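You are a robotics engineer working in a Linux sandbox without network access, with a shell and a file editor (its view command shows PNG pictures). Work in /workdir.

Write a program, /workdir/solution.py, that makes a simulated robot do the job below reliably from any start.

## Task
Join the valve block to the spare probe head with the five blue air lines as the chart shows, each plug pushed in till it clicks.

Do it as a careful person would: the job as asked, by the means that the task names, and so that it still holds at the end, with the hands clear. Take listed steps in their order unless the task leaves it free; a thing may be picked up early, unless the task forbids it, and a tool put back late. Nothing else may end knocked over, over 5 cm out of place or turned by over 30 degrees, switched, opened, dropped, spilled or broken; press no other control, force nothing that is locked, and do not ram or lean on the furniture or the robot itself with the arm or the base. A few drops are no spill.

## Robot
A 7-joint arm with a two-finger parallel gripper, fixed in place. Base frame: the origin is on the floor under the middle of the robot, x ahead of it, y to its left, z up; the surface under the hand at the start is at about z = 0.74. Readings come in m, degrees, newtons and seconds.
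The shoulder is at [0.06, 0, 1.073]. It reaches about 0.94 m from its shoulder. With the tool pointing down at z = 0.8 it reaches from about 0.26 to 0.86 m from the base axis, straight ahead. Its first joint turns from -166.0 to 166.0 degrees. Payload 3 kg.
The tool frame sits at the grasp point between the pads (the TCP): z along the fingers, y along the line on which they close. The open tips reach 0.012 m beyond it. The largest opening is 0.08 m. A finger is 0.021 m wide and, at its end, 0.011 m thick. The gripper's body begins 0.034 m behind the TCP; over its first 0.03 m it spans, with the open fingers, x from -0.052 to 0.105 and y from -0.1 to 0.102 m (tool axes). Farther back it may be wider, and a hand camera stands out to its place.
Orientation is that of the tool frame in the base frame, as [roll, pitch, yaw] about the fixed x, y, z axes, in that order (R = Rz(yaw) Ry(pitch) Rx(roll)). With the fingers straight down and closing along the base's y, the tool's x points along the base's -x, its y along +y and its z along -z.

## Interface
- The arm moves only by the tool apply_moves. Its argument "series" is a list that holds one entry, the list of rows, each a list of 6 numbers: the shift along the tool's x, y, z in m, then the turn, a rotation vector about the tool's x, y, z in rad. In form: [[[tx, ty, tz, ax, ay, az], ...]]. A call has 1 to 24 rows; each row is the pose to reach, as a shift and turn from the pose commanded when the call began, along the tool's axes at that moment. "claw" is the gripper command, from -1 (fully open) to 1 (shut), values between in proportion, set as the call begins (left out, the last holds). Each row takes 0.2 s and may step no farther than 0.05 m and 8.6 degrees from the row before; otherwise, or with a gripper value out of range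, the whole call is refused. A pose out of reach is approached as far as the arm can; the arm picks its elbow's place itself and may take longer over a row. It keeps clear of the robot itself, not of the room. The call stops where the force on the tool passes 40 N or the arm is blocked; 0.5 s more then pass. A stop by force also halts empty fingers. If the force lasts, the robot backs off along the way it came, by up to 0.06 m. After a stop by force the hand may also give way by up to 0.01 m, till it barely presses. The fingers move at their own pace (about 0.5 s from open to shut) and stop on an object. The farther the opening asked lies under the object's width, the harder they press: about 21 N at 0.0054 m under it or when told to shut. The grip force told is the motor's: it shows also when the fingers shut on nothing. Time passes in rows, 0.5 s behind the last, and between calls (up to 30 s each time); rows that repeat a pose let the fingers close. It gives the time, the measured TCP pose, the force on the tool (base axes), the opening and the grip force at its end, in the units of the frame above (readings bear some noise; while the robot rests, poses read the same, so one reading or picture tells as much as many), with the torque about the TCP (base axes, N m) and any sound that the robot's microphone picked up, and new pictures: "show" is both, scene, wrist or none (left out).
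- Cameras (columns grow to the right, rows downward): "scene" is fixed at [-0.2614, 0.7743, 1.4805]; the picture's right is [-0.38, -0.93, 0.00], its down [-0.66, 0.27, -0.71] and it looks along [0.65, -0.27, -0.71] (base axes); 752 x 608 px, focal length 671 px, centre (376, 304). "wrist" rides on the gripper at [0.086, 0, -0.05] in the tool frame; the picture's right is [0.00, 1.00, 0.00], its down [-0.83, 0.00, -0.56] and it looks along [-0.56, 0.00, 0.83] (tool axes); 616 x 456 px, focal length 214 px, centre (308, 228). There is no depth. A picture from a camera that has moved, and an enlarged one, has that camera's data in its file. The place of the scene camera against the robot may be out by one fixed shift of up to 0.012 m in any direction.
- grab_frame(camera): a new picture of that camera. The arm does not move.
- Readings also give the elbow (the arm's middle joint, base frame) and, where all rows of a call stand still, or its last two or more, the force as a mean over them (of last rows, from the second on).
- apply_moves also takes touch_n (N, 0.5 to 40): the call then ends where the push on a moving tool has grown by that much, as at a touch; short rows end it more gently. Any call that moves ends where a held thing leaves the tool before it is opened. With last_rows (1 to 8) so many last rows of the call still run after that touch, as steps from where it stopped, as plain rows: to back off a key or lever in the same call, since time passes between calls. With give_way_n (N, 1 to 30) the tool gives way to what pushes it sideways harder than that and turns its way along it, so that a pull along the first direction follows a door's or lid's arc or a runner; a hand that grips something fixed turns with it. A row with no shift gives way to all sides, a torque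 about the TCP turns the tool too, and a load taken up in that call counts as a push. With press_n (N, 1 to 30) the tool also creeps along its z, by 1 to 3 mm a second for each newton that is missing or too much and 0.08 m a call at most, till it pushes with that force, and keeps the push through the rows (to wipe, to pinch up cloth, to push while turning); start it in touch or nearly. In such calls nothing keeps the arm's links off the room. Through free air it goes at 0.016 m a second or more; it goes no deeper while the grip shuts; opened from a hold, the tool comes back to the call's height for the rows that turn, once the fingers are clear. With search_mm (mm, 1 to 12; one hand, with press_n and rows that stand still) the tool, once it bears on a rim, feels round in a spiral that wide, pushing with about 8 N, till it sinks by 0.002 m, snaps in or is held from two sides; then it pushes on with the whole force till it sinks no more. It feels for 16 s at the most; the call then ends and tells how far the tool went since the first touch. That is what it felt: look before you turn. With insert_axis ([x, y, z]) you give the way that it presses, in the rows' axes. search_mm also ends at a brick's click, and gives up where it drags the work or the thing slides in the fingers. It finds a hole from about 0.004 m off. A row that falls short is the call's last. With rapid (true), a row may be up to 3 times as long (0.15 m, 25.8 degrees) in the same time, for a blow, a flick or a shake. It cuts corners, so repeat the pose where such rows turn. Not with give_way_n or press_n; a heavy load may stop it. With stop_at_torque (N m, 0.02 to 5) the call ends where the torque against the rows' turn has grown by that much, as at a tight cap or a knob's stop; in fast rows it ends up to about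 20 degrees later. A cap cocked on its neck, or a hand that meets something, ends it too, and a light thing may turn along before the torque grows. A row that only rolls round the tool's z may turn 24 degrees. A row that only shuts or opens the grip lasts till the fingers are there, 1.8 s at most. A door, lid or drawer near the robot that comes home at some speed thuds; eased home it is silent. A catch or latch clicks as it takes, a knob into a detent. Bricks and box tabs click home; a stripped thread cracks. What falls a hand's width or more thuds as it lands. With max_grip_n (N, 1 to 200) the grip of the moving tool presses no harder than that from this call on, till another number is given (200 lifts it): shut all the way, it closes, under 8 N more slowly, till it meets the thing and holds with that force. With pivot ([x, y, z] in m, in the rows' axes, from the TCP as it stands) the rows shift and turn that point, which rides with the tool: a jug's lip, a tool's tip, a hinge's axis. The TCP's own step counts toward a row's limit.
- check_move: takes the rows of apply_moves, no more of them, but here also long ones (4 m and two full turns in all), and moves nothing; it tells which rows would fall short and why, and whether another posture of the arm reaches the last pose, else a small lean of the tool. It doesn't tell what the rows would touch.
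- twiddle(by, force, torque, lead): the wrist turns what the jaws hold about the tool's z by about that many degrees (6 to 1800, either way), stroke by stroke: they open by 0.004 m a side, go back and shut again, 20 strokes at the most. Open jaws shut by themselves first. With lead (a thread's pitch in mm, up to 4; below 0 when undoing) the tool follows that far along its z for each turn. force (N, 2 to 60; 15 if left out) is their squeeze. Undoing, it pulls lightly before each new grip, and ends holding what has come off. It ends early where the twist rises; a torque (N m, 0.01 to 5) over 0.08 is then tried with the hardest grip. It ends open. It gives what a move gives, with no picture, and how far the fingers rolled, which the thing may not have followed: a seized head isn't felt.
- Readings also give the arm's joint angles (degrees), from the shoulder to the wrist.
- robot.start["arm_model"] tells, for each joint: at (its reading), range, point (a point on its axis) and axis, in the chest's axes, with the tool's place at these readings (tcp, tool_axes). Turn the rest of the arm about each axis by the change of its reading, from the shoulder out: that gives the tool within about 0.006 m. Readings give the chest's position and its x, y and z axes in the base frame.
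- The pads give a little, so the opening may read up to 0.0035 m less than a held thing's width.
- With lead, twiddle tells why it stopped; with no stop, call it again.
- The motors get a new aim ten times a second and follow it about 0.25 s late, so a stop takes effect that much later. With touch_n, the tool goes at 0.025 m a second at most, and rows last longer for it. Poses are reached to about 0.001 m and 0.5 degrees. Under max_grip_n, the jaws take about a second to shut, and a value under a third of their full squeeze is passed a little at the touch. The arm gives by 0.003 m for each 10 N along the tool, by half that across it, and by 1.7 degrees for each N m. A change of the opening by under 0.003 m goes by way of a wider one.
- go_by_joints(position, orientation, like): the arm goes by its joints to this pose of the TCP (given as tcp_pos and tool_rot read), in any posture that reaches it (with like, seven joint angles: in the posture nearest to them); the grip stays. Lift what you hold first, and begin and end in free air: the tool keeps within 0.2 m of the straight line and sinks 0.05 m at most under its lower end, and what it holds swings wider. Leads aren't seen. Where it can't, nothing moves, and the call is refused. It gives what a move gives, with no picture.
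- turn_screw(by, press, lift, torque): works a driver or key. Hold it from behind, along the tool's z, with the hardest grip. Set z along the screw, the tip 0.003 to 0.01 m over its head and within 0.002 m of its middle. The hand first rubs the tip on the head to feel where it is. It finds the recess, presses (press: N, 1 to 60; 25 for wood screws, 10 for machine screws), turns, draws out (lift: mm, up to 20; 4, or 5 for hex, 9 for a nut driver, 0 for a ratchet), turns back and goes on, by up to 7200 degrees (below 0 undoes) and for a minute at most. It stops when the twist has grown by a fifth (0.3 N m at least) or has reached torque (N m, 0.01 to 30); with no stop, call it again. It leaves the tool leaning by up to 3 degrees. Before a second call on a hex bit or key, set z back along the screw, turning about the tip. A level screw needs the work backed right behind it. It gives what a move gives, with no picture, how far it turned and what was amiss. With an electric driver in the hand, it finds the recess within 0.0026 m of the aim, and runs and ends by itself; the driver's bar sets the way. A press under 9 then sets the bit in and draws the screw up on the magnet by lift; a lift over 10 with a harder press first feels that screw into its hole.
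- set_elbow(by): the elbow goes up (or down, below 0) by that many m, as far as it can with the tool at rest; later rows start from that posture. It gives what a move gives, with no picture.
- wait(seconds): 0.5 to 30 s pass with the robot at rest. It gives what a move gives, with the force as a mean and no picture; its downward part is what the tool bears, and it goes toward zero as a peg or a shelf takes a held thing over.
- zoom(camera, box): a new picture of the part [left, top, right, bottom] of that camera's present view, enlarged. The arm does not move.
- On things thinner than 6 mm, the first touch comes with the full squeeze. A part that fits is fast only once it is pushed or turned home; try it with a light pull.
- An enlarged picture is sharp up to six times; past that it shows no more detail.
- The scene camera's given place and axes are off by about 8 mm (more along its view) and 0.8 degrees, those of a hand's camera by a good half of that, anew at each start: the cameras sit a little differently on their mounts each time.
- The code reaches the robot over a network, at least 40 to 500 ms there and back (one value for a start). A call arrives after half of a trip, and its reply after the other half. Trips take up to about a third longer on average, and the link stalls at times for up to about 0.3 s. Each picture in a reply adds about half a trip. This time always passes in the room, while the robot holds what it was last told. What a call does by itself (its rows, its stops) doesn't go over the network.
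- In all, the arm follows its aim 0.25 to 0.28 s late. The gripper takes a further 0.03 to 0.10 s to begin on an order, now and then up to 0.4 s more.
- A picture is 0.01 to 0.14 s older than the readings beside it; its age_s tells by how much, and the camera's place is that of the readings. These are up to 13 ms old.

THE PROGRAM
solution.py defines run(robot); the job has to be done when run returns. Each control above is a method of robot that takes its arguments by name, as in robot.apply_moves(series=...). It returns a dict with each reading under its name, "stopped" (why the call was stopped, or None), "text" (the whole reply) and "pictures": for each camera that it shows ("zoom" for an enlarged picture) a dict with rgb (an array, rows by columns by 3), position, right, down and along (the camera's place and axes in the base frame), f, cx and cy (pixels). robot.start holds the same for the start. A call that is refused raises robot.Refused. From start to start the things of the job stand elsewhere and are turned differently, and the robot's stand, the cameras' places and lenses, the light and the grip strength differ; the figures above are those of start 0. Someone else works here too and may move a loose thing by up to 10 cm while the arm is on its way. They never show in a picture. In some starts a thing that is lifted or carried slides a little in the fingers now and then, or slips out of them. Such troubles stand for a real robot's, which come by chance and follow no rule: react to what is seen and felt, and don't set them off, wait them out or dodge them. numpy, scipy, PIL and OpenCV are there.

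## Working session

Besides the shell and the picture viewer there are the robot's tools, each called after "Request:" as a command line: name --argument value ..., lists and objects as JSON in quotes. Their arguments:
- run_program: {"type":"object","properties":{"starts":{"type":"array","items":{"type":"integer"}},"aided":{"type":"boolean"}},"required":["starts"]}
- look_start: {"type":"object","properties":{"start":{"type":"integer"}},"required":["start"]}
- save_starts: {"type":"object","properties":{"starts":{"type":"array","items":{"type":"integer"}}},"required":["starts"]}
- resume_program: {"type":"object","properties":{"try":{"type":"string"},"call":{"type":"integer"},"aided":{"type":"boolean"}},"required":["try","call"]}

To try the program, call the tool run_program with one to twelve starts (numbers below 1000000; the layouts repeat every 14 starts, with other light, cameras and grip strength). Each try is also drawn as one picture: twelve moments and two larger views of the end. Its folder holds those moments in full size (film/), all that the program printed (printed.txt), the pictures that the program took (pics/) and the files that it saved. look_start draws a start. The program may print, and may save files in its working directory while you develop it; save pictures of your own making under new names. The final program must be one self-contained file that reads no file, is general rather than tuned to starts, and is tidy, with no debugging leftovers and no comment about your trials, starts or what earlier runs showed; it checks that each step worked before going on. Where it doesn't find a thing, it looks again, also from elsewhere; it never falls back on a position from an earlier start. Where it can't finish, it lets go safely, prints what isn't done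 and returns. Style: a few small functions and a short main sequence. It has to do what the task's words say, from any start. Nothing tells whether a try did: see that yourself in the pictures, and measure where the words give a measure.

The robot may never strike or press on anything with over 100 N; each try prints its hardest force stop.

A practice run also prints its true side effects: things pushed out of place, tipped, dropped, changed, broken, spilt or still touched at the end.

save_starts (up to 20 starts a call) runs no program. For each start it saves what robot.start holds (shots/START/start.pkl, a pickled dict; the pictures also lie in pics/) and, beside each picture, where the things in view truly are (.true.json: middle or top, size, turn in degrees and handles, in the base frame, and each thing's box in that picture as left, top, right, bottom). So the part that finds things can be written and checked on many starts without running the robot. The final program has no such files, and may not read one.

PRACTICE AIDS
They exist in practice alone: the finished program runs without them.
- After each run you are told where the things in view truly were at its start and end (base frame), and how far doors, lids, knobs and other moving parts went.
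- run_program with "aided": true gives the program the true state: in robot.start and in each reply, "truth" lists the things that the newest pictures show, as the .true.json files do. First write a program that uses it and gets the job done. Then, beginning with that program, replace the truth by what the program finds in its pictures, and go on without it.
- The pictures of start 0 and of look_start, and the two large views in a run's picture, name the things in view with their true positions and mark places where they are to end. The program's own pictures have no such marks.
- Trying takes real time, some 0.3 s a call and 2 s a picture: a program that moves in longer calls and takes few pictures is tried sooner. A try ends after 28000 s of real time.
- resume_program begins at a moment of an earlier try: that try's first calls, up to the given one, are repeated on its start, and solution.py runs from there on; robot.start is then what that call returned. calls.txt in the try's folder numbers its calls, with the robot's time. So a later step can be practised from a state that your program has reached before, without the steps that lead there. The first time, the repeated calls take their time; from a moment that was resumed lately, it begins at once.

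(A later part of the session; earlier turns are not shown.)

View /workdir/v/a.png

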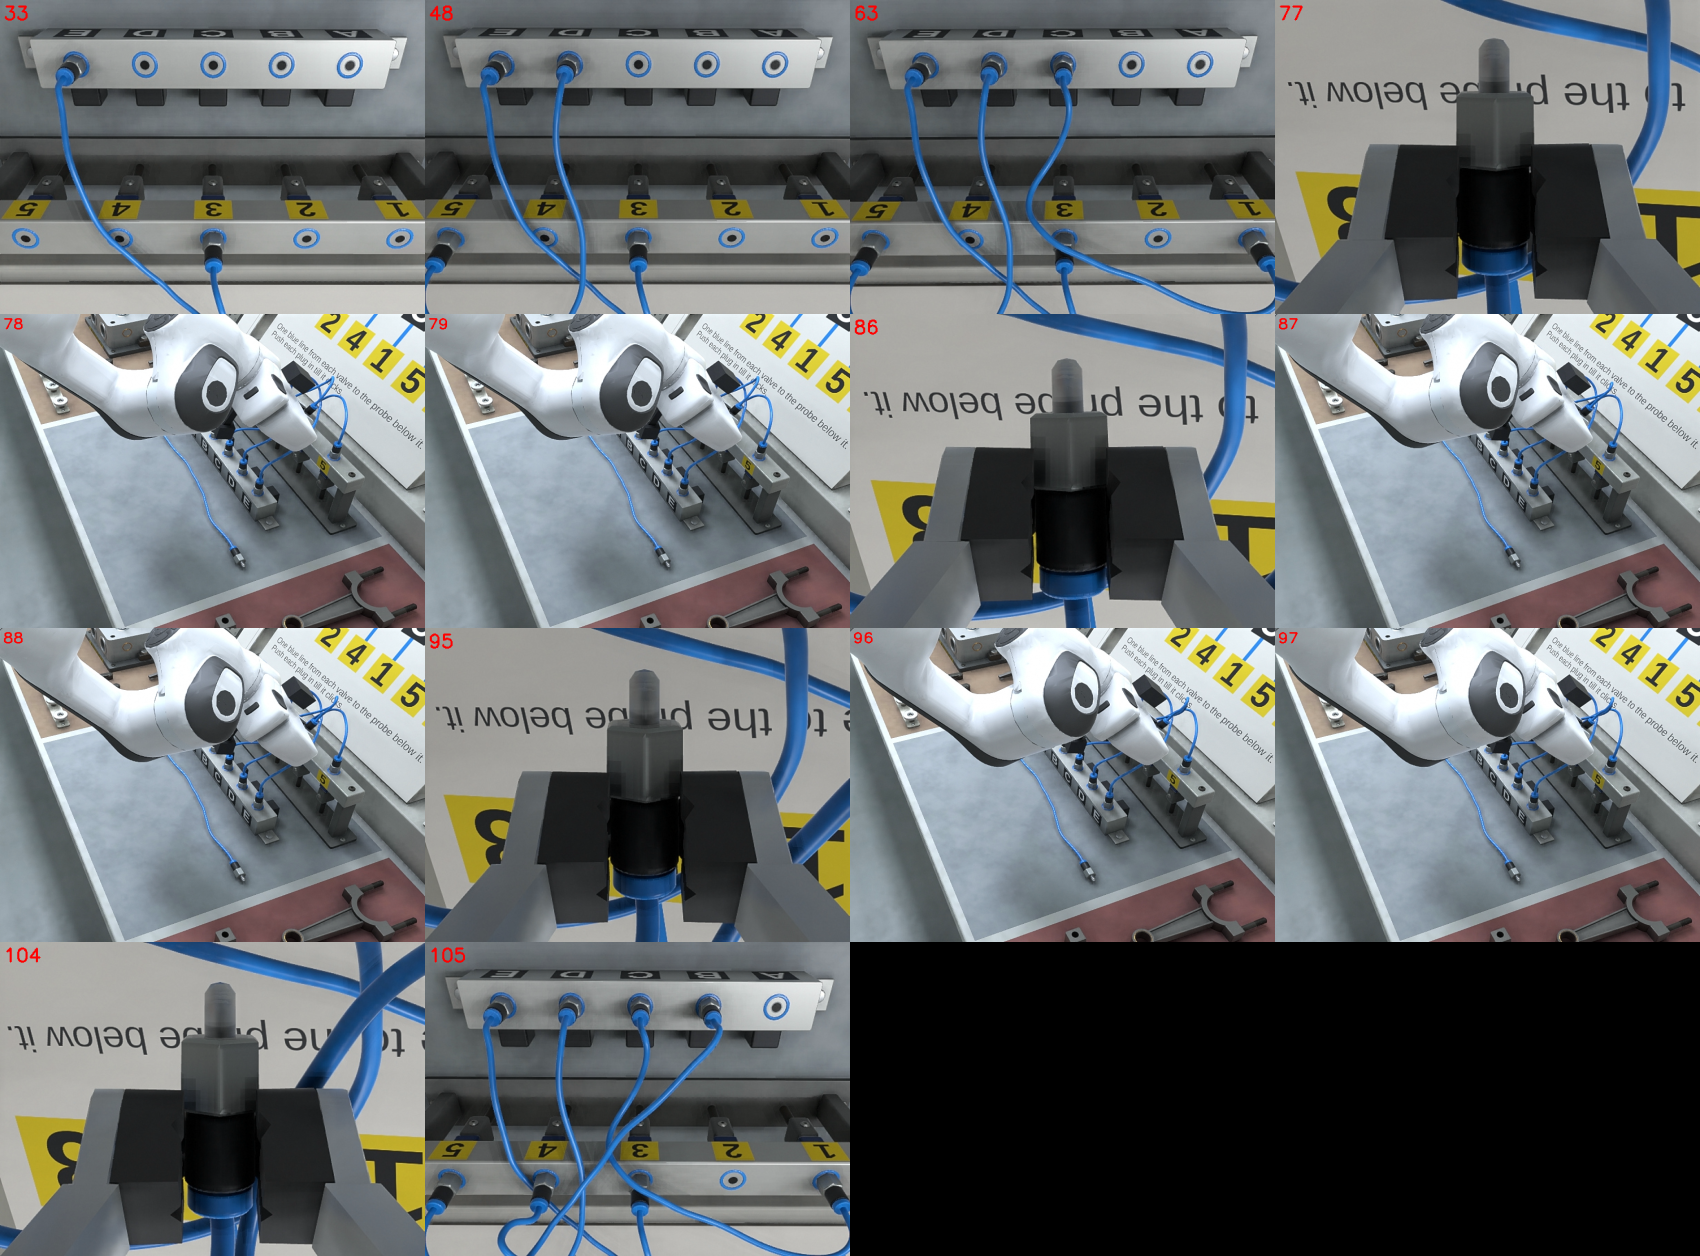

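```bash
cd /workdir && awk '/pic 77 /,/pic 78 /' runs/015_start25/log.txt | cut -c1-105 | sed 's/  */ /g' | head -30; echo; awk '/pic 104 /,/pic 105 /' runs/015_start25/log.txt | cut -c1-105 | sed 's/  */ /g'| head -12; echo;  grep -B10 -m1 "^push .* -[0-9][0-9]*\.[0-9] [12][0-9]\.[0-9] False" runs/013_start4/log.txt | cut -c1-105 | sed 's/  */ /g'; grep -n "^push\|^held" runs/013_start4/log.txt | cut -c1-60 | tr '\n' ';'
```

```text
 <pic 77 in_hand>
held (along 1.8 up -10.0 y -0.0 pitch -0.1 s 1.00) slide 0.0626 0.16050492 seen (along 1.4 up -7.3 y 0.2 
trial 0.0 0.0
 [627 creep] [ 61.4 85.8 149.2] [-105 -45 0] miss 0.8 0.2 F [ 0.3 0.2 -0. ] gap 12.1 q [104, 51, -
 [628 creep] [ 61.2 85.6 147. ] [-105 -45 0] miss 1.1 0.2 F [-0.1 0.1 -0.3] gap 12.1 q [104, 52, -
 [630 creep] [ 61.2 85.6 143.9] [-105 -45 0] miss 1.1 0.2 F [-0.1 0.2 -0.2] gap 12.1 q [103, 52, -
 [632 push_home] [ 61.1 85.6 141.3] [-105 -45 0] miss 1.3 0.2 F [0.5 2.5 1.9] gap 12.1 q [104, 52, 
 [633 push_home] [ 61. 85.5 139.9] [-105 -45 0] miss 2.9 0.3 F [1.2 2.7 4. ] gap 12.1 q [104, 53, 
 [635 push_home] [ 61.2 85.8 138.5] [-105 -45 0] miss 4.5 0.4 F [1.4 1.4 6.7] gap 12.1 q [104, 53, 
 [636 push_home] [ 61.2 85.4 136.9] [-105 -45 0] miss 5.8 0.5 F [ 1.8 0.8 10.5] gap 12.1 q [104, 5
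 [638 push_home] [ 60.7 85.3 135.1] [-105 -45 0] miss 7.0 0.5 F [ 1.4 -0.2 13.8] gap 12.1 q [104, 5
 [639 push_home] [ 60.2 85. 134.2] [-105 -45 0] miss 9.2 0.6 F [ 1.8 -2.8 17.4] gap 12.1 q [104, 5
 [641 push_home] [ 60.4 85.2 131.1] [-105 -45 0] miss 9.1 0.6 F [ 2.2 -2.4 18. ] gap 12.2 q [104, 5
 [642 push_home] [ 60.4 85. 131. ] [-105 -46 0] miss 11.9 0.8 F [ 3.1 -0.9 21. ] gap 12.2 q [104, 
push 0.4 -0.9 -11.9 21.0 False
 [645 insert] [ 60.8 85.5 150.9] [-105 -45 0] miss 0.4 0.2 F [-0.8 0.1 -0.1] gap 12.1 q [104, 51, 
trial -2.8 0.0
 [647 creep] [ 62.3 87.2 149.7] [-105 -45 0] miss 0.9 0.1 F [-0. -0.2 -0.2] gap 12.1 q [103, 51, -
 [648 creep] [ 61.1 87.9 146.2] [-105 -45 0] miss 1.2 0.1 F [-0.1 -0.1 -0.1] gap 12.1 q [103, 52, -
 [650 creep] [ 62.6 88.3 143.6] [-105 -45 0] miss 0.4 0.1 F [-0.3 0.1 0. ] gap 12.1 q [103, 52, -
 [651 push_home] [ 62.5 87.7 141.1] [-105 -45 0] miss 1.0 0.1 F [-0.2 -0.3 -0.2] gap 12.1 q [103, 5
 [653 push_home] [ 62.1 87.9 138.3] [-105 -45 0] miss 1.2 0.1 F [-0.2 -0.1 1.2] gap 12.1 q [103, 5
 [654 push_home] [ 62.1 87.8 138. ] [-105 -45 0] miss 3.5 0.2 F [ 0.8 -0.8 5.5] gap 12.1 q [103, 5
 [656 push_home] [ 62. 87.7 137.8] [-105 -45 0] miss 6.3 0.4 F [ 1.1 -2.2 11.2] gap 12.1 q [103, 5
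 [658 push_home] [ 61.8 87.9 137.3] [-105 -45 0] miss 8.7 0.5 F [ 1.4 -4.5 16.3] gap 12.1 q [103, 5
 [659 push_home] [ 61.6 87. 133.3] [-105 -45 0] miss 7.9 0.3 F [ 0.8 -2.5 17.8] gap 12.3 q [103, 5
 [661 push_home] [ 61.6 87.5 131. ] [-105 -45 0] miss 8.5 0.5 F [ 1.5 -2.5 15.5] gap 12.1 q [103, 5
 [662 push_home] [ 61.6 87.8 130.7] [-105 -45 0] miss 11.2 0.5 F [ 1.5 -5.5 18.8] gap 12.1 q [103, 
push 0.3 -0.5 -12.2 18.8 False
 [665 insert] [ 62.4 87.6 150.8] [-105 -45 0] miss 0.8 0.0 F [-0.2 0.2 0. ] gap 12.1 q [103, 51, 

 <pic 104 in_hand>
held (along 2.4 up -10.0 y 0.0 pitch -0.1 s 1.00) slide -0.14 0.17712073 seen (along 1.8 up -8.3 y -0.4 p
trial 0.0 0.0
 [1284 creep] [ 61.7 85.9 149.6] [-105 -45 0] miss 0.8 0.1 F [-0.1 -0. -0.6] gap 11.9 q [99, 48, -
 [1285 creep] [ 61.4 86. 145.9] [-105 -45 0] miss 1.6 0.2 F [-0. -0.1 -0.2] gap 11.9 q [99, 49, -
 [1287 creep] [ 61.2 84.9 145.1] [-105 -45 0] miss 0.9 0.2 F [-0. 0.2 -0.2] gap 11.9 q [99, 49, -
 [1288 push_home] [ 61.2 85.2 141.9] [-105 -45 0] miss 1.1 0.2 F [0.3 0.3 0.3] gap 11.9 q [99, 49, 
 [1290 push_home] [ 61. 85.8 140.5] [-105 -45 0] miss 2.1 0.2 F [-0. 0.5 2.4] gap 11.9 q [99, 5
 [1291 push_home] [ 61.2 86. 138.4] [-105 -45 0] miss 2.6 0.1 F [ 0.6 -0.5 6.4] gap 11.9 q [99, 5
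 [1293 push_home] [ 60.9 85.9 137.3] [-105 -45 0] miss 4.3 0.2 F [ 1. -0.9 9.4] gap 11.9 q [100, 
 [1294 push_home] [ 60.7 85.8 134.6] [-105 -45 0] miss 4.6 0.2 F [ 0.7 -1.4 9.8] gap 11.9 q [100, 
 [1296 push_home] [ 61.3 85.8 132.9] [-105 -45 0] miss 5.8 0.4 F [-0.1 -0.7 10.6] gap 11.9 q [100, 

 [738 creep] [ 61.9 85.1 150.3] [-105 -45 0] miss 0.5 0.2 F [-0.2 -0. -0.1] gap 10.8 q [96, 46, -4
 [740 creep] [ 61.6 85.2 147.5] [-105 -45 0] miss 0.3 0.2 F [ 0. 0.1 -0.1] gap 10.8 q [96, 47, -4
 [741 creep] [ 61.5 85.2 145.1] [-105 -45 0] miss 0.3 0.1 F [-0.1 0.1 -0.4] gap 10.8 q [96, 47, -4
 [743 push_home] [ 61.1 85.3 142.1] [-105 -45 0] miss 0.3 0.1 F [ 0.2 -0.2 1.9] gap 10.8 q [96, 48
 [744 push_home] [ 60.8 85.5 140.9] [-105 -45 0] miss 2.0 0.1 F [ 1.2 -1.9 3.3] gap 10.8 q [96, 48
 [746 push_home] [ 60.9 85.2 139. ] [-105 -45 0] miss 3.1 0.1 F [ 2.1 -2.8 8.2] gap 10.8 q [96, 48
 [747 push_home] [ 60.9 85.5 137.9] [-105 -45 0] miss 5.0 0.2 F [ 2.6 -3.5 11.4] gap 10.5 q [96, 48
 [748 push_home] [ 61. 85.9 136.9] [-105 -45 0] miss 6.9 0.3 F [ 2. -6.5 16.4] gap 10.7 q [96, 49
 [750 push_home] [ 61. 85.6 136.5] [-105 -46 -1] miss 9.5 0.6 F [ 1.9 -3.7 19.4] gap 10.7 q [96, 49
 [751 push_home] [ 60.8 85.2 135.9] [-105 -46 -1] miss 11.9 0.8 F [ 2.2 -4.7 24.4] gap 10.7 q [97, 5
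push 0.2 -0.6 -8.3 24.4 False
43:held (along 1.3 up -11.3 y 0.0 pitch -0.3 s 1.00) slide 0;53:push 0.1 -0.1 -9.8 8.8 True;118:held (along 1.5 up -10.3 y 0.0 pitch -0.2 s 1.00) slide ;128:push -0.1 -0.4 -8.8 8.8 True;206:held (along 2.0 up -10.7 y -0.0 pitch 0.2 s 1.00) slide ;216:push -0.0 -0.1 -9.5 11.7 True;282:held (along 0.7 up -10.0 y -0.0 pitch 0.2 s 1.00) slide ;292:push -0.1 -0.3 -9.4 9.1 True;346:held (along 1.4 up -9.9 y -0.0 pitch -0.3 s 1.00) slide ;356:push 1.0 -0.4 -9.4 8.9 True;388:held (along 0.9 up -10.6 y -0.0 pitch -0.2 s 1.00) slide;398:push 0.4 -0.8 -10.1 9.0 True;476:held (along 0.4 up -10.3 y -0.0 pitch 0.0 s 1.00) slide ;486:push 0.2 -0.0 -10.0 8.8 True;516:held (along 1.0 up -9.4 y 0.0 pitch 0.1 s 1.00) slide 1.;528:push 0.2 -0.6 -8.3 24.4 False;540:push -0.8 -0.5 -9.1 13.4 True;570:held (along 2.2 up -10.2 y -0.0 pitch -0.1 s 1.00) slide;580:push 0.3 -0.1 -9.7 9.0 True;608:held (along 1.7 up -10.3 y -0.0 pitch 0.0 s 1.00) slide ;621:push -0.3 -0.4 -9.3 24.3 False;630:push 0.9 0.0 -1.9 10.9 False;639:push -1.1 -0.1 -2.0 12.8 False;648:push -0.0 -0.6 -1.8 13.4 False;657:push -0.5 -0.7 -1.6 13.5 False;669:push -0.3 1.1 -10.2 11.6 True;
```

```bash
cd /workdir && ls && wc -l src/*.py dev/hooks.py && cat src/a_head.py src/b_view.py src/c_arm.py
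```

```text
build.py
dev
old
pics
runs
shots
solution.py
src
start0
v
  114 src/a_head.py
  164 src/b_view.py
  158 src/c_arm.py
   92 src/d_plugs.py
  136 src/e_room.py
   52 src/f_setup.py
  367 src/g_job.py
   43 dev/hooks.py
 1126 total
"""Joins the valve block to the probe head with the five air lines, as the chart shows.

Work is done in the bench frame: its origin lies on the bench under the middle valve,
x runs along the valves, y toward the probe head and z up. Lengths are in metres and
angles in degrees. A tool pose is [x, y, z, azimuth, lean, roll]: the hand's camera is on
the side of the azimuth, and the fingers lean that way from straight down.
"""
from dataclasses import dataclass
from itertools import product

import cv2
import numpy as np
from scipy import ndimage
from scipy.optimize import least_squares, linear_sum_assignment
from scipy.spatial import cKDTree
from scipy.spatial.transform import Rotation

X, Y, Z = np.eye(3)
BENCH_HEIGHT = 0.74
PORT_NAMES = "ABCDE12345"
PORTS = np.array([[0.048 * k, 0.0, 0.036] for k in range(-2, 3)]
                 + [[0.064 * k, 0.095, 0.112] for k in range(-2, 3)])
RING_RADIUS = 0.008

# A plug is placed by its grip point, on its axis in the black sleeve.
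# Pieces of its outline: what lies inside, from and to where along the axis, at which radius,
# from and to which angle off the line of sight, and whether it faces the tip (1), the hose (-1) or aside.
OUTLINE = ([(kind, along, radius, (angle, angle), 0) for angle in (-87, 87) for kind, along, radius in (
    ("blue", (-0.0082, -0.0062), 0.0055), ("dark", (-0.004, 0.0005), 0.0059),
    ("dark", (0.0010, 0.0055), 0.0059), ("metal", (0.022, 0.026), 0.0023))]
    + [("blue", (-0.005, -0.005), 0.0059, (a - 10, a + 10), 1) for a in (-52, -26, 0, 26, 52)]
    + [("blue", (-0.0089, -0.0089), 0.0055, (a - 15, a + 15), -1) for a in (-50, 50)]
    + [("dark", (0.0071, 0.0071), 0.0068, (-30, 30), 1), ("metal", (0.0287, 0.0287), 0.0004, (-90, 90), 1)])
TIP, LYING_HEIGHT, HOSE = 0.029, 0.0063, 0.31

CAMERA_PLACE = np.array([0.086, 0.0, -0.05])
CAMERA_AXES = np.array([[0.0, 1.0, 0.0], [-0.827, 0.0, -0.562], [-0.562, 0.0, 0.827]])
CAMERA_TILT = 34.2
FRONT = -90.0
REST = np.array([0, -0.14, 0.3, FRONT, 0, 0])
OPENING = 0.022
# The bearings from a valve at which a line's far end is laid down, and how far its plug then points off them.
BEARINGS, SKEW = (-112, -56), -33
# Where the tip is tried on a port: nearer to the hand, and aside.
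TRIALS = np.array([(0, 0), (-2.8, 0), (2.8, 0), (-5.5, -0.7), (5.5, 0.7), (-1.5, 2), (1.5, -2), (-8.2, 0.7), (8.2, -0.7)]) / 1000

# Boxes by two corners: the fixture, what stands around the mat, and the hand in the tool's axes.
FIXTURE = [((-0.127, -0.018, 0), (0.127, 0.037, 0.036)), ((-0.147, -0.013, 0), (0.147, 0.013, 0.008)),
           ((-0.179, 0.08, 0), (0.179, 0.11, 0.113)), ((-0.192, 0.068, 0), (0.192, 0.122, 0.006))]
SURROUNDINGS = [((-1, 0.15, 0), (1, 1, 0.08)), ((-1, 0.19, 0), (1, 1, 0.2)), ((-1, 0.24, 0), (1, 1, 1)),
                ((-1, -0.27, 0), (-0.255, 1, 0.036)), ((-1, -0.02, 0), (-0.25, 1, 0.05)),
                ((0.262, -0.27, 0), (1, 1, 0.036)), ((-1, -0.1, 0), (-0.35, 1, 0.2)), ((0.35, -0.27, 0), (1, 1, 0.16))]
HAND = [((-0.033, -0.102, -0.052), (0.033, 0.102, -0.034)), ((-0.05, -0.102, -0.10), (0.05, 0.102, -0.052)),
        ((0.085, -0.014, -0.08), (0.109, 0.014, -0.047)), ((0.05, -0.012, -0.08), (0.09, 0.012, -0.05)),
        ((-0.045, -0.045, -0.28), (0.045, 0.045, -0.10))]
FINGERS = [((-0.0105, -0.026, -0.008), (0.0105, 0.026, 0.012)), ((-0.0105, -0.039, -0.036), (0.0105, 0.039, -0.008))]


class Setback(Exception):
    """A step did not work out."""


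@dataclass
class Plug:
    point: np.ndarray
    axis: np.ndarray
    score: float = 1.0


def unit(v):
    return np.asarray(v, float) / np.linalg.norm(v, axis=-1, keepdims=True)


def level(azimuth):
    """The level direction at this many degrees from x."""
    a = np.radians(azimuth)
    return np.stack([np.cos(a), np.sin(a), np.zeros_like(a)], -1)


def azimuth_of(v):
    return np.degrees(np.arctan2(v[1], v[0]))


def wrapped(angle):
    return (angle + 180) % 360 - 180


def turn(axis, degrees):
    return Rotation.from_rotvec(np.radians(degrees) * np.asarray(axis, float)).as_matrix()


def pose_at(point, azimuth, lean, roll=0.0):
    return np.r_[point, azimuth, lean, roll]


def axes_of(pose):
    return Rotation.from_euler("xyz", [180 + pose[5], -pose[4], pose[3]], degrees=True).as_matrix()


def pose_from(point, axes):
    roll, pitch, yaw = Rotation.from_matrix(axes).as_euler("xyz", degrees=True)
    return pose_at(point, yaw, -pitch, wrapped(roll - 180))


def shifted(pose, shift):
    return np.r_[pose[:3] + shift, pose[3:]]


def viewpoint(target, distance, azimuth, tilt):
    """The pose in which the hand's camera looks at target, tilted toward azimuth from straight above."""
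    pose = pose_at(target, azimuth, CAMERA_TILT - tilt)
    return shifted(pose, -axes_of(pose) @ (CAMERA_PLACE + distance * CAMERA_AXES[2]))


# ---------------------------------------------------------------- pictures

class View:
    """A picture and its camera; axes holds the rows right, down and along."""

    def __init__(self, rgb, place, axes, focal, centre):
        self.rgb, self.place, self.axes, self.focal, self.centre = rgb, place, axes, focal, centre
        colour = rgb.astype(np.float32)
        tint = (colour[..., 2] - colour[..., 0]) / (colour[..., 2] + colour[..., 0] + 20)
        self.tint = tint - np.float32(np.median(np.append(tint[np.abs(tint) < 0.22], 0)))
        self.light = np.percentile(colour.max(2), 60)
        blue = np.clip((self.tint - 0.12) / 0.24, 0, 1)
        dark = np.clip((0.62 - colour.max(2) / self.light) / 0.2, 0, 1) * (1 - blue)
        self.blue, self.dark = (cv2.GaussianBlur(image.astype(np.float32), (0, 0), 0.6) for image in (blue, dark))

    def project(self, points):
        local = (points - self.place) @ self.axes.T
        return self.centre + self.focal * local[..., :2] / np.maximum(local[..., 2:], 1e-3)

    def on_level(self, pixels, height):
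        rays = (pixels - self.centre) / self.focal @ self.axes[:2] + self.axes[2]
        return self.place + rays * (height - self.place[2]) / np.minimum(rays[..., 2:], -1e-3)

    def sample(self, image, points):
        """The image's values at a two-dimensional array of points; 0 outside the picture."""
        pixels = (self.project(points) - 0.5).astype(np.float32)
        return cv2.remap(image, pixels[..., 0], pixels[..., 1], cv2.INTER_LINEAR)


def patch(centre, across, up, half_width, half_height, step):
    """A grid of points in a plane, as rows from the top."""
    a = np.arange(-round(half_width / step), round(half_width / step) + 1) * step
    b = np.arange(round(half_height / step), -round(half_height / step) - 1, -1) * step
    return centre + a[None, :, None] * across + b[:, None, None] * up


def remounted(place, axes, mount):
    """A camera's place and axes after a shift and turn along its own axes."""
    return place + mount[:3] @ axes, Rotation.from_rotvec(mount[3:]).as_matrix() @ axes


# ---------------------------------------------------------------- the fixture

def ring_response(tint, step):
    """High where a level picture shows a blue ring with no blue in or around it."""
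    def around(radius):
        shifts = level(np.arange(0.0, 360, 30))[:, :2] * radius / step
        return np.stack([cv2.warpAffine(tint, np.c_[np.eye(2), s], tint.shape[::-1]) for s in shifts])
    on = around(RING_RADIUS)
    return np.minimum(np.sort(on - around(0.013), 0)[2:8].mean(0), np.sort(on, 0)[3] - cv2.blur(tint, (3, 3)))


def port_row_guesses(peaks, ports):
    """Origins and x axes under which two of the peaks are ports of this row."""
    pitch = ports[1, 0] - ports[0, 0]
    for a in peaks:
        for b in peaks:
            n = round(np.linalg.norm(b - a) / pitch)
            if 2 <= n <= 4 and abs(np.linalg.norm(b - a) - n * pitch) < 0.006:
                axes = turn(Z, azimuth_of(b - a))
                for first in range(5 - n):
                    yield ((a + b) / 2 - axes @ (ports[first] + ports[first + n]) / 2), axes


def find_fixture(view, height, step=0.0015, reach=0.6):
    """Origin and axes of the bench frame in the view's frame."""
    middle = view.on_level(view.centre, height)
    responses, guesses = [], []
    for ports in (PORTS[:5], PORTS[5:]):
        grid = patch(middle + ports[0, 2] * Z, X, Y, reach, reach, step)
        response = ring_response(view.sample(view.tint, grid), step)
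        responses.append(ndimage.maximum_filter(response, 7))
        tops = (response == responses[-1]) & (response > 0.02)
        guesses += port_row_guesses(grid[tops][np.argsort(-response[tops])[:12]], ports)

    def support(guess):
        cells = ((guess[0] + PORTS @ guess[1].T - middle)[:, :2] * [1, -1] + reach) / step
        cells = np.clip(np.round(cells).astype(int), 0, len(responses[0]) - 1)
        found = np.array([responses[k // 5][row, col] for k, (col, row) in enumerate(cells)])
        return np.clip(found / 0.06, 0, 1).sum() + 0.1 * found.sum()

    best = max(guesses, key=support, default=None)
    if best is None or support(best) < 5.5:
        raise Setback("the valve block and the probe head are not in view")
    return best


def ring_pixel(view, port, step=0.00025):
    """Where the picture shows the middle of the ring expected near port, or None."""
    grid = patch(port, X, Y, 0.023, 0.023, step)
    radius = np.linalg.norm(patch(np.zeros(3), X, Y, 0.012, 0.012, step), axis=2)
    model = np.exp(-((radius - RING_RADIUS) / 0.0012) ** 2).astype(np.float32)
    match = cv2.matchTemplate(view.sample(view.tint, grid), model, cv2.TM_CCOEFF_NORMED)
    if match.max() < 0.72:
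        return None
    row, col = ndimage.center_of_mass(np.maximum(match - 0.85 * match.max(), 0))
    return view.project(port + step * ((col - len(match) // 2) * X - (row - len(match) // 2) * Y))


def is_open(view, port):
    """Whether the port shows its dark bore."""
    middles = patch(port, X, Y, 0.002, 0.002, 0.0005).reshape(-1, 1, 3)
    red = view.rgb[..., 0].astype(np.float32)
    bore, rim = (view.sample(red, middles + radius * level(np.arange(0.0, 360, 30))) + 5 for radius in (0.001, 0.005))
    return np.max(np.sort(rim, 1)[:, 2] / bore.max(1)) > 1.7


def calibrate(views):
    """The hand camera's mount error and the true ports, from rings seen in several poses."""
    seen = [(view, k, ring_pixel(view, port)) for view in views for k, port in enumerate(PORTS)]
    seen = [s for s in seen if s[2] is not None]
    if len(seen) < 5 * len(views):
        raise Setback("too few ports are in view")

    def ports_of(q):
        return np.vstack([PORTS[:5] @ turn(Z, q[9]).T + q[6:9], PORTS[5:] @ turn(Z, q[13]).T + q[10:13]])

    def misfit(q):
        ports, errors = ports_of(q), []
        for view, k, pixel in seen:
            place, axes = remounted(view.place, view.axes, q[:6])
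            local = axes @ (ports[k] - place)
            errors += list((view.centre + view.focal * local[:2] / local[2] - pixel) / 0.3)
        return np.r_[errors, q[:3] / 0.004, q[3:6] / 0.008, (q[8] - q[12]) / 0.001]

    fit = least_squares(misfit, np.zeros(14), loss="soft_l1", x_scale=[1e-3] * 9 + [0.1] + [1e-3] * 3 + [0.1])
    log("calibrate", len(seen), np.round(np.std(fit.fun), 2), np.round(fit.x * 1000, 1))  # dev
    if np.median(np.abs(fit.fun)) > 2:
        raise Setback("the views of the ports disagree")
    return fit.x[:6], ports_of(fit.x)


# ---------------------------------------------------------------- the chart

def digits(view, plane):
    """The digits on the five yellow tiles in this plane, from the left, each as a small picture."""
    colour = view.sample(view.rgb, plane).astype(np.float32)
    yellow = view.sample(view.tint, plane) < -0.28
    tiles, count = ndimage.label(ndimage.binary_fill_holes(ndimage.binary_closing(yellow, np.ones((3, 13)))))
    sizes = np.bincount(tiles.ravel(), minlength=6)[1:]
    largest = np.argsort(-sizes)[:5]
    if count < 5 or sizes[largest[-1]] < 0.4 * sizes[largest[0]]:
        raise Setback("five yellow tiles are not in view")
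    pictures = []
    for k in sorted(largest + 1, key=lambda k: np.nonzero(tiles == k)[1].mean()):
        inside = ndimage.binary_erosion(tiles == k, iterations=2)
        ink = inside & (colour.max(2) < 0.62 * np.percentile(colour[inside, 0], 80))
        rows, cols = np.nonzero(ink)
        scale = 8 / max(rows.std(), 1)
        warp = np.array([[scale, 0, 20 - scale * cols.mean()], [0, scale, 20 - scale * rows.mean()]])
        pictures.append(cv2.GaussianBlur(cv2.warpAffine(ink.astype(np.float32), warp, (40, 40)), (0, 0), 1).ravel())
    return np.array(pictures)


def match_digits(chart, labels):
    """For each of the chart's digits, which of the labels it is."""
    likeness = np.nan_to_num(np.corrcoef(chart, labels)[:5, 5:])
    order = linear_sum_assignment(-likeness)[1]
    log("digits", order + 1, np.round(likeness[range(5), order], 2), np.round(np.sort(likeness, 1)[:, -2], 2))  # dev
    if np.sum(likeness.argmax(1) == order) < 4 or np.median(likeness[range(5), order]) < 0.8:
        raise Setback("the chart's digits are unclear")
    return order


# ---------------------------------------------------------------- the arm

def claw_for(gap):
    return 1 - gap / 0.04


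class Arm:
    """The robot, commanded and read in the bench frame."""

    def __init__(self, robot):
        self.robot, self.reply, self.sounds = robot, robot.start, []
        self.lens = robot.start["pictures"]["wrist"]
        self.mount = np.zeros(6)
        self.origin, self.frame = np.zeros(3), np.eye(3)
        self.aim = self.pose

    def shift_frame(self, origin, axes):
        """Takes a new frame, given in the present one."""
        self.origin, self.frame = self.origin + self.frame @ origin, self.frame @ axes
        self.aim = pose_from((self.aim[:3] - origin) @ axes, axes.T @ axes_of(self.aim))

    @property
    def pose(self):
        axes = Rotation.from_euler("xyz", self.reply["tool_rot"], degrees=True).as_matrix()
        return pose_from((self.reply["tcp_pos"] - self.origin) @ self.frame, self.frame.T @ axes)

    @property
    def force(self):
        return np.array(self.reply.get("mean force", self.reply["wrist_force"])) @ self.frame

    @property
    def gap(self):
        return self.reply["finger_gap"]

    @property
    def trouble(self):
        """Why the last call ended early or fell short, or None."""
        return self.reply["stopped"] or ("out of reach" if "out of reach" in self.reply["text"] else None)

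    def unwound(self, pose):
        """The pose with its azimuth counted from the robot's side, so that the wrist stays in its range."""
        home = azimuth_of(-self.origin @ self.frame - pose[:3])
        return np.r_[pose[:3], home + wrapped(pose[3] - home), pose[4:]]

    def series(self, poses):
        """The poses as rows counted from the aim; a turn goes on past half a circle without a jump."""
        axes, twist, rows = axes_of(self.aim), np.zeros(3), []
        for pose in poses:
            short = Rotation.from_matrix(axes.T @ axes_of(pose)).as_rotvec()
            long = short * (1 - 2 * np.pi / max(np.linalg.norm(short), 1e-9))
            twist = short if np.linalg.norm(short - twist) <= np.linalg.norm(long - twist) else long
            rows.append(np.r_[(pose[:3] - self.aim[:3]) @ axes, twist].tolist())
        return [rows]

    def note(self, reply, aim):
        """Takes in a reply; the aim is kept while the tool follows it, as rows count from the aim."""
        self.reply = reply
        self.sounds += [line for line in reply["text"].splitlines() if line.startswith("heard")]
        miss = self.pose - aim
        miss[3:] = wrapped(miss[3:])
        self.aim = aim + miss * (1 if self.trouble else 0.1 * (np.linalg.norm(self.force) < 3))
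        log_reply(self, miss)  # dev

    def run_rows(self, poses, **options):
        self.note(self.robot.apply_moves(series=self.series(poses), **options), poses[-1])
        return self.trouble

    def path(self, waypoints, step, angle=8):
        poses, here = [], self.unwound(self.aim)
        for there in map(self.unwound, waypoints):
            change = np.abs(there - here)
            count = max(np.linalg.norm(change[:3]) / step, (np.hypot(*change[3:5]) + change[5]) / angle, 1)
            poses += list(np.linspace(here, there, int(np.ceil(count)) + 1)[1:])
            here = there
        return poses

    def move(self, *waypoints, step=0.045, **options):
        """Goes through the waypoints; returns why it stopped early, or None."""
        poses = self.path(waypoints, step)
        poses.append(poses[-1])
        for first in range(0, len(poses), 24):
            if self.run_rows(poses[first:first + 24], **options):
                break
        return self.trouble

    def reaches(self, *waypoints):
        try:
            return "fall short" not in self.robot.check_move(series=self.series(self.path(waypoints, 1.0, 70)))["text"]
        except self.robot.Refused:
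            return False

    def first_in_reach(self, ways):
        """The first of the ways that the arm can go, or else the last."""
        return next((way for way in ways[:-1] if self.reaches(*way)), ways[-1])

    def go(self, *waypoints, slack=0.004, **options):
        """A move that has to arrive."""
        if self.move(*waypoints, **options):
            miss = self.pose - waypoints[-1]
            if np.linalg.norm(miss[:3]) > slack or np.abs(wrapped(miss[3:])).max() > 750 * slack:
                raise Setback(f"a move fell short ({self.trouble})")

    def swing_to(self, pose):
        """Goes by the joints to a pose in free air, into the posture with the elbow up and the wrist amid its range."""
        position = self.origin + self.frame @ pose[:3]
        orientation = Rotation.from_matrix(self.frame @ axes_of(pose)).as_euler("xyz", degrees=True)
        posture = [float(azimuth_of(position)), 10, 0, 115, 0, 65, 0]
        try:
            self.note(self.robot.go_by_joints(position=position.tolist(), orientation=orientation.tolist(), like=posture), pose)
        except self.robot.Refused:
            self.move(pose)

    def straighten(self):
        """Brings the elbow up again if it has wandered aside."""
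        if abs(self.reply["joint angles"][2]) > 25:
            self.move(REST)
            self.swing_to(REST)

    def nudge(self, shift, **options):
        self.run_rows([shifted(self.aim, shift * share) for share in (0.5, 1, 1, 1)], **options)

    def creep(self, pose):
        """A short move that is counted from where the tool truly is."""
        self.nudge(pose[:3] - self.pose[:3])

    def rise(self, height):
        self.move(shifted(self.aim, max(height - self.aim[2], 0.01) * Z), step=0.02)

    def open_to(self, gap):
        for _ in range(3):
            self.nudge(0 * Z, claw=claw_for(gap))
            if not self.reply["stopped"]:
                break

    def heard(self, sound):
        """How often this sound has been heard so far."""
        return sum(line.count(sound) for line in self.sounds)

    def view_of(self, picture, mount):
        axes = np.array([picture["right"], picture["down"], picture["along"]])
        place, axes = remounted(np.array(picture["position"]), axes, mount)
        return View(picture["rgb"], (place - self.origin) @ self.frame, axes @ self.frame,
                    picture["f"], np.array([picture["cx"], picture["cy"]]))

    def look(self, points, margin):
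        """An enlarged picture of these points, with a margin around them, from the hand's camera."""
        size = np.array(self.lens["rgb"].shape[1::-1])
        local = ((np.atleast_2d(points) - self.pose[:3]) @ axes_of(self.pose) - CAMERA_PLACE) @ CAMERA_AXES.T
        spots = np.vstack([(local[:, :2] + s) / np.maximum(local[:, 2:], 0.02) for s in (-margin, margin)])
        pixels = size / 2 + self.lens["f"] * spots
        box = size * np.clip((np.ptp(pixels, axis=0) / size).max(), 1 / 6, 1)
        corner = np.clip((pixels.min(0) + pixels.max(0) - box) / 2, 0, size - box)
        reply = self.robot.zoom(camera="wrist", box=[int(v) for v in np.r_[corner, corner + box]])
        view = self.view_of(reply["pictures"]["zoom"], self.mount)
        record(self, view, reply)  # dev
        return view
```

```bash
cd /workdir && cat src/d_plugs.py src/e_room.py
```

```text
# ---------------------------------------------------------------- plugs

def plug_likeness(view, points, axes):
    """For each of the points and each of the axes, how well a plug there explains the picture."""
    blue, dark = view.blue, view.dark
    points, axes = points[:, None], axes[None]
    side = unit(np.cross(axes, view.place - points))
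    top = np.cross(side, axes)

    def mean(image, along, radius, *angles):
        spots = [points + s * axes + radius * (np.cos(a) * top + np.sin(a) * side)
                 for s in along for a in np.radians(angles)]
        return np.mean([view.sample(image, spot) for spot in spots], 0)

    collet = np.minimum(mean(blue, [-0.007], 0.0055, -45, -25), mean(blue, [-0.007], 0.0055, 25, 45))
    sleeve = np.prod([np.max([mean(dark, [-0.003, 0.0, 0.003], 0.006, way * angle) for angle in (15, 35, 55)], 0)
                      for way in (-1, 1)], 0)
    nut = 1 - mean(np.maximum(blue, dark), [0.011, 0.015], 0.007, -25, 0, 25)
    hose = mean(blue, [-0.016, -0.020], 0.001, -90, 90)
    beside = 1 - mean(dark, [-0.007, 0.001], 0.0105, -90, 90)
    return collet * sleeve * (0.3 + 0.7 * nut) * (0.5 + 0.5 * hose) * (0.5 + 0.5 * beside)


def spot_plugs(view, centre, half_width, half_depth):
    """The plugs that lie about level in this area, likeliest first."""
    grid = patch(centre, X, Y, half_width, half_depth, 0.001)
    near = ndimage.maximum_filter(cv2.blur(view.sample(view.blue, grid), (3, 3)), 21) > 0.5
    points = grid[near & (cv2.blur(view.sample(view.dark, grid), (5, 5)) > 0.5)][:30000]
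    if len(points) == 0:
        return []
    axes = level(np.arange(0.0, 360, 10))
    likeness = np.vstack([plug_likeness(view, part, axes) for part in np.array_split(points, 1 + len(points) // 3000)])
    plugs = []
    for k in np.argsort(-likeness.max(1)):
        if likeness[k].max() < 0.15:
            break
        if all(np.linalg.norm(points[k] - plug.point) > 0.010 for plug in plugs):
            plugs.append(Plug(points[k], axes[likeness[k].argmax()], likeness[k].max()))
    return plugs


def outline(plug, view):
    """For each piece of the plug's outline, a few points on it and its outward direction."""
    _, along, radius, angles, way = (np.array(column) for column in zip(*OUTLINE))
    along, angles = np.linspace(*along.T, 7).T, np.radians(np.linspace(*angles.T, 7).T)
    eye = view.place - plug.point
    side = unit(np.cross(plug.axis, eye))
    facing = np.where((way < 0) & (eye @ plug.axis < along[:, 0]), -radius, radius)
    local = np.dstack([along, radius[:, None] * np.sin(angles), facing[:, None] * np.cos(angles)])
    outward = np.where(way[:, None], way[:, None] * plug.axis, np.sign(angles[:, :1]) * side)
    return plug.point + local @ [plug.axis, side, np.cross(side, plug.axis)], outward


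def nearest_edges(view, plug, reach):
    """For each piece of the outline, the pixel of the edge found within reach, its normal and its strength."""
    pieces, outward = outline(plug, view)
    offsets = np.arange(-reach - 0.0008, reach + 0.0008, 0.00004)
    found = []
    for (kind, *_), points, way in zip(OUTLINE, pieces, outward):
        colour = view.sample(view.rgb, points[:, None] + offsets[:, None] * way).mean(0) / view.light
        slope = ndimage.gaussian_filter1d(colour, 4, axis=0, order=1, mode="nearest") * 10
        edge = {"blue": slope[:, 0] - slope[:, 2], "dark": 1.5 * slope[:, 0], "metal": np.abs(slope[:, 0])}[kind]
        peaks = np.where(edge == ndimage.maximum_filter1d(edge, 5), edge, 0)
        k = np.argmax(np.sqrt(np.maximum(peaks, 0)) * np.exp(-(offsets / reach) ** 2 / 2))
        here, beside = (view.project(points + (offsets[k] + more) * way).mean(0) for more in (0, 0.001))
        found.append([*here, *(beside - here) / np.sum((beside - here) ** 2), np.clip(peaks[k] / 0.12, 0, 1)])
    return np.array(found)


def fit_plug(views, start, trust):
    """The plug's pose by its edges in the views; trust is how far its x, y, z, heading and pitch may be off."""
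    side = unit(np.cross(start.axis, Z))
    tilts = np.array([side, np.cross(side, start.axis)])

    def posed(q):
        return Plug(start.point + q[:3], unit(start.axis + q[3:] @ tilts))

    def gaps(q):
        middles = np.vstack([view.project(outline(posed(q), view)[0]).mean(1) for view in views])
        return np.sum((middles - edges[:, :2]) * edges[:, 2:4], 1)

    q = np.zeros(5)
    for reach in (0.003, 0.0015, 0.0008, 0.0004):
        edges = np.vstack([nearest_edges(view, posed(q), reach) for view in views])
        q = least_squares(lambda q: np.r_[edges[:, 4] * gaps(q) / (200 * reach), q / trust * 0.0004 / reach],
                          q, loss="cauchy", x_scale=[1e-3] * 3 + [0.05] * 2, max_nfev=12).x
    plug = posed(q)
    plug.score = np.mean(edges[:, 4] * (np.abs(gaps(q)) < 0.3))
    plug.gaps = gaps(q), edges[:, 4]  # dev
    return plug


# ---------------------------------------------------------------- room for the hand

def box_points(boxes, step):
    return np.array([point for low, high in boxes for point in product(
        *(np.linspace(a, b, 2 + int((b - a) / step)) for a, b in zip(low, high)))])


HAND_POINTS = box_points(HAND + FINGERS, 0.017)


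def distance_to(boxes, points):
    low, high = np.array(boxes).transpose(1, 0, 2)
    return np.linalg.norm(np.maximum(np.maximum(low - points[:, None], points[:, None] - high), 0), axis=2).min()


def hand_room(pose, boxes):
    """How far the hand keeps from the boxes."""
    return distance_to(boxes, pose[:3] + HAND_POINTS @ axes_of(pose).T)


def room_among(clutter, pose):
    """How far the hand keeps from the clutter's points."""
    return distance_to(HAND + FINGERS, (clutter - pose[:3]) @ axes_of(pose))


def above_bench(pose, margin):
    lowest = pose[2] + (HAND_POINTS @ axes_of(pose).T)[:, 2].min()
    return shifted(pose, max(margin - lowest, 0) * Z)


def grasp_of(plug):
    """The leaning grasp from which a quarter turn of the hand stands the plug on its tip."""
    pitch = np.degrees(np.arcsin(plug.axis[2]))
    up = np.cross(plug.axis, unit(np.cross(Z, plug.axis)))
    point = plug.point + 0.009 * up - 0.0018 * plug.axis
    return above_bench(pose_at(point, azimuth_of(plug.axis), 45 + np.clip(pitch, -15, 6)), 0)


def other_grasps(plug, course):
    """Grasps of the plug or its hose that serve only to move it, each with how awkward it is."""
    spots = [(plug.point + along * plug.axis, plug.axis, 0) for along in (0.002, 0.012)]
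    spots += [(course[k], course[k - 1] - course[k + 1], k / 10) for k in (4, 7, 10) if k + 1 < len(course)]
    for (point, axis, cost), flip, yaw, lean, roll in product(spots, (0, 180), (0, -20, 20), (0, -20, 15, 30), (0, -12, 12)):
        pose = pose_at(point, azimuth_of(axis) + flip + yaw, lean, roll)
        awkwardness = cost + abs(yaw) / 40 + abs(roll) / 24 + abs(lean) / 200
        yield above_bench(shifted(pose, -0.005 * axes_of(pose)[:, 2]), 0.002), awkwardness


def upright(held, tip, azimuth):
    """The pose that holds the plug tip down at this point, with the hand toward azimuth."""
    axes = axes_of(pose_at(tip, azimuth, -45))
    axes = Rotation.align_vectors([-Z], [axes @ held.axis])[0].as_matrix() @ axes
    return pose_from(tip - axes @ (held.point + TIP * held.axis), axes)


def lying(held, place):
    """The pose that lays the held plug down like place."""
    way = np.sign(held.axis[0])
    lean = np.clip(np.degrees(np.arctan2(way * held.axis[2], way * held.axis[0])), -20, 45)
    pose = pose_at(place.point, azimuth_of(way * place.axis), lean)
    return above_bench(shifted(pose, 0.002 * Z - axes_of(pose) @ held.point), 0.002)


def places_around(anchor, bearings, skew, boxes):
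    """Places on the mat where a plug can be taken well, with its hose running toward the anchor."""
    places = [Plug(anchor * [1, 1, 0] + radius * level(bearing) + LYING_HEIGHT * Z, level(bearing + skew))
              for bearing, radius in product(np.arange(*bearings, 4.0), np.arange(0.15, 0.2, 0.006))]
    return [place for place in places
            if place.point[1] > -0.205 and abs(place.point[0]) < 0.19 and hand_room(grasp_of(place), boxes) > 0.015]


def clearness(place, clutter, wish):
    """High for a place that leaves the fingers room and lies near the point wished for."""
    return min(room_among(clutter, grasp_of(place)), 0.018) - 0.05 * np.linalg.norm(place.point - wish)


# ---------------------------------------------------------------- what lies on the mat

class Survey:
    """The loose plugs and the hoses that some views of the mat show."""
    MIDDLE, REACH = np.array([0.0, -0.10, 0.0]), (0.31, 0.20)

    def __init__(self, views, boxes):
        self.views, self.plugs = views, []
        found = [plug for view in views for plug in spot_plugs(view, self.MIDDLE + LYING_HEIGHT * Z, *self.REACH)
                 if distance_to(boxes, np.linspace(plug.point, view.place, 120)) > 0.003]
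        for plug in sorted(found, key=lambda plug: -plug.score):
            if plug.score > 0.3 and all(np.linalg.norm(plug.point - other.point) > 0.011 for other in self.plugs):
                self.plugs.append(plug)
        grid = patch(self.MIDDLE + 0.003 * Z, X, Y, *self.REACH, 0.0015)
        self.hoses = grid[self.blue_at(grid) > 0.6]
        self.courses = {id(plug): self.traced(plug) for plug in self.plugs}
        log("survey", *self.plugs)  # dev

    def blue_at(self, points):
        return np.max([view.sample(view.blue, points) for view in self.views], 0)

    def course(self, plug):
        return self.courses[id(plug)]

    def traced(self, plug, step=0.004):
        """The way that the plug's hose takes, as it appears on the level of the mat."""
        start = (plug.point - 0.012 * plug.axis) * [1, 1, 0] + 0.003 * Z
        paths, headings, gains = start[None, None], np.array([azimuth_of(-plug.axis)]), np.zeros(1)
        bends = np.array([-18, -10, -4, 0, 4, 10, 18])
        for k in range(round((HOSE - 0.02) / step)):
            turned = headings[:, None] + bends
            ends = paths[:, -1:] + step * level(turned)
            gained = (gains[:, None] + 0.97 ** k * (self.blue_at(ends) - (bends / 20) ** 2)).ravel()
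            order = np.argsort(-gained)
            cells = np.round(np.c_[ends.reshape(-1, 3) / 0.001, turned.ravel() / 5])[order]
            kept = order[np.sort(np.unique(cells, axis=0, return_index=True)[1])[:120]]
            paths = np.concatenate([paths[kept // len(bends)], ends.reshape(-1, 1, 3)[kept]], 1)
            headings, gains = turned.ravel()[kept], gained[kept]
        lost = np.convolve(self.blue_at(paths[:1])[0] < 0.3, np.ones(4), "valid") == 4
        return paths[0, :max(np.argmax(np.append(lost, True)), 1)]

    def leads_to(self, plug, port):
        """Whether the plug's hose runs to the plug that stands in this port."""
        course = cKDTree(self.course(plug))
        tops = [view.on_level(view.project(port + rise * Z), 0.003) for view in self.views for rise in (0.03, 0.05)]
        return course.query(tops)[0].min() < 0.022

    def clutter(self, plug, lifted):
        """Points on all that lies here, but for this plug's end of its line or, if it is lifted, the whole line."""
        course = self.course(plug)
        collar = patch(plug.point - 0.006 * plug.axis, plug.axis, np.cross(Z, plug.axis), 0.006, 0.003, 0.003).reshape(-1, 3)
        gone = np.vstack([collar, course if lifted else course[:18]])
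        points = [self.hoses[cKDTree(gone[:, :2]).query(self.hoses[:, :2])[0] > 0.006][::2], [[0, 1, 0]]]
        for other in self.plugs:
            if other is not plug and not (lifted and np.linalg.norm(other.point - gone[-1]) < 0.045):
                middle = other.point + 0.008 * other.axis + 0.005 * Z
                points.append(patch(middle, other.axis, np.cross(Z, other.axis), 0.018, 0.006, 0.003).reshape(-1, 3))
        return np.vstack(points)
```

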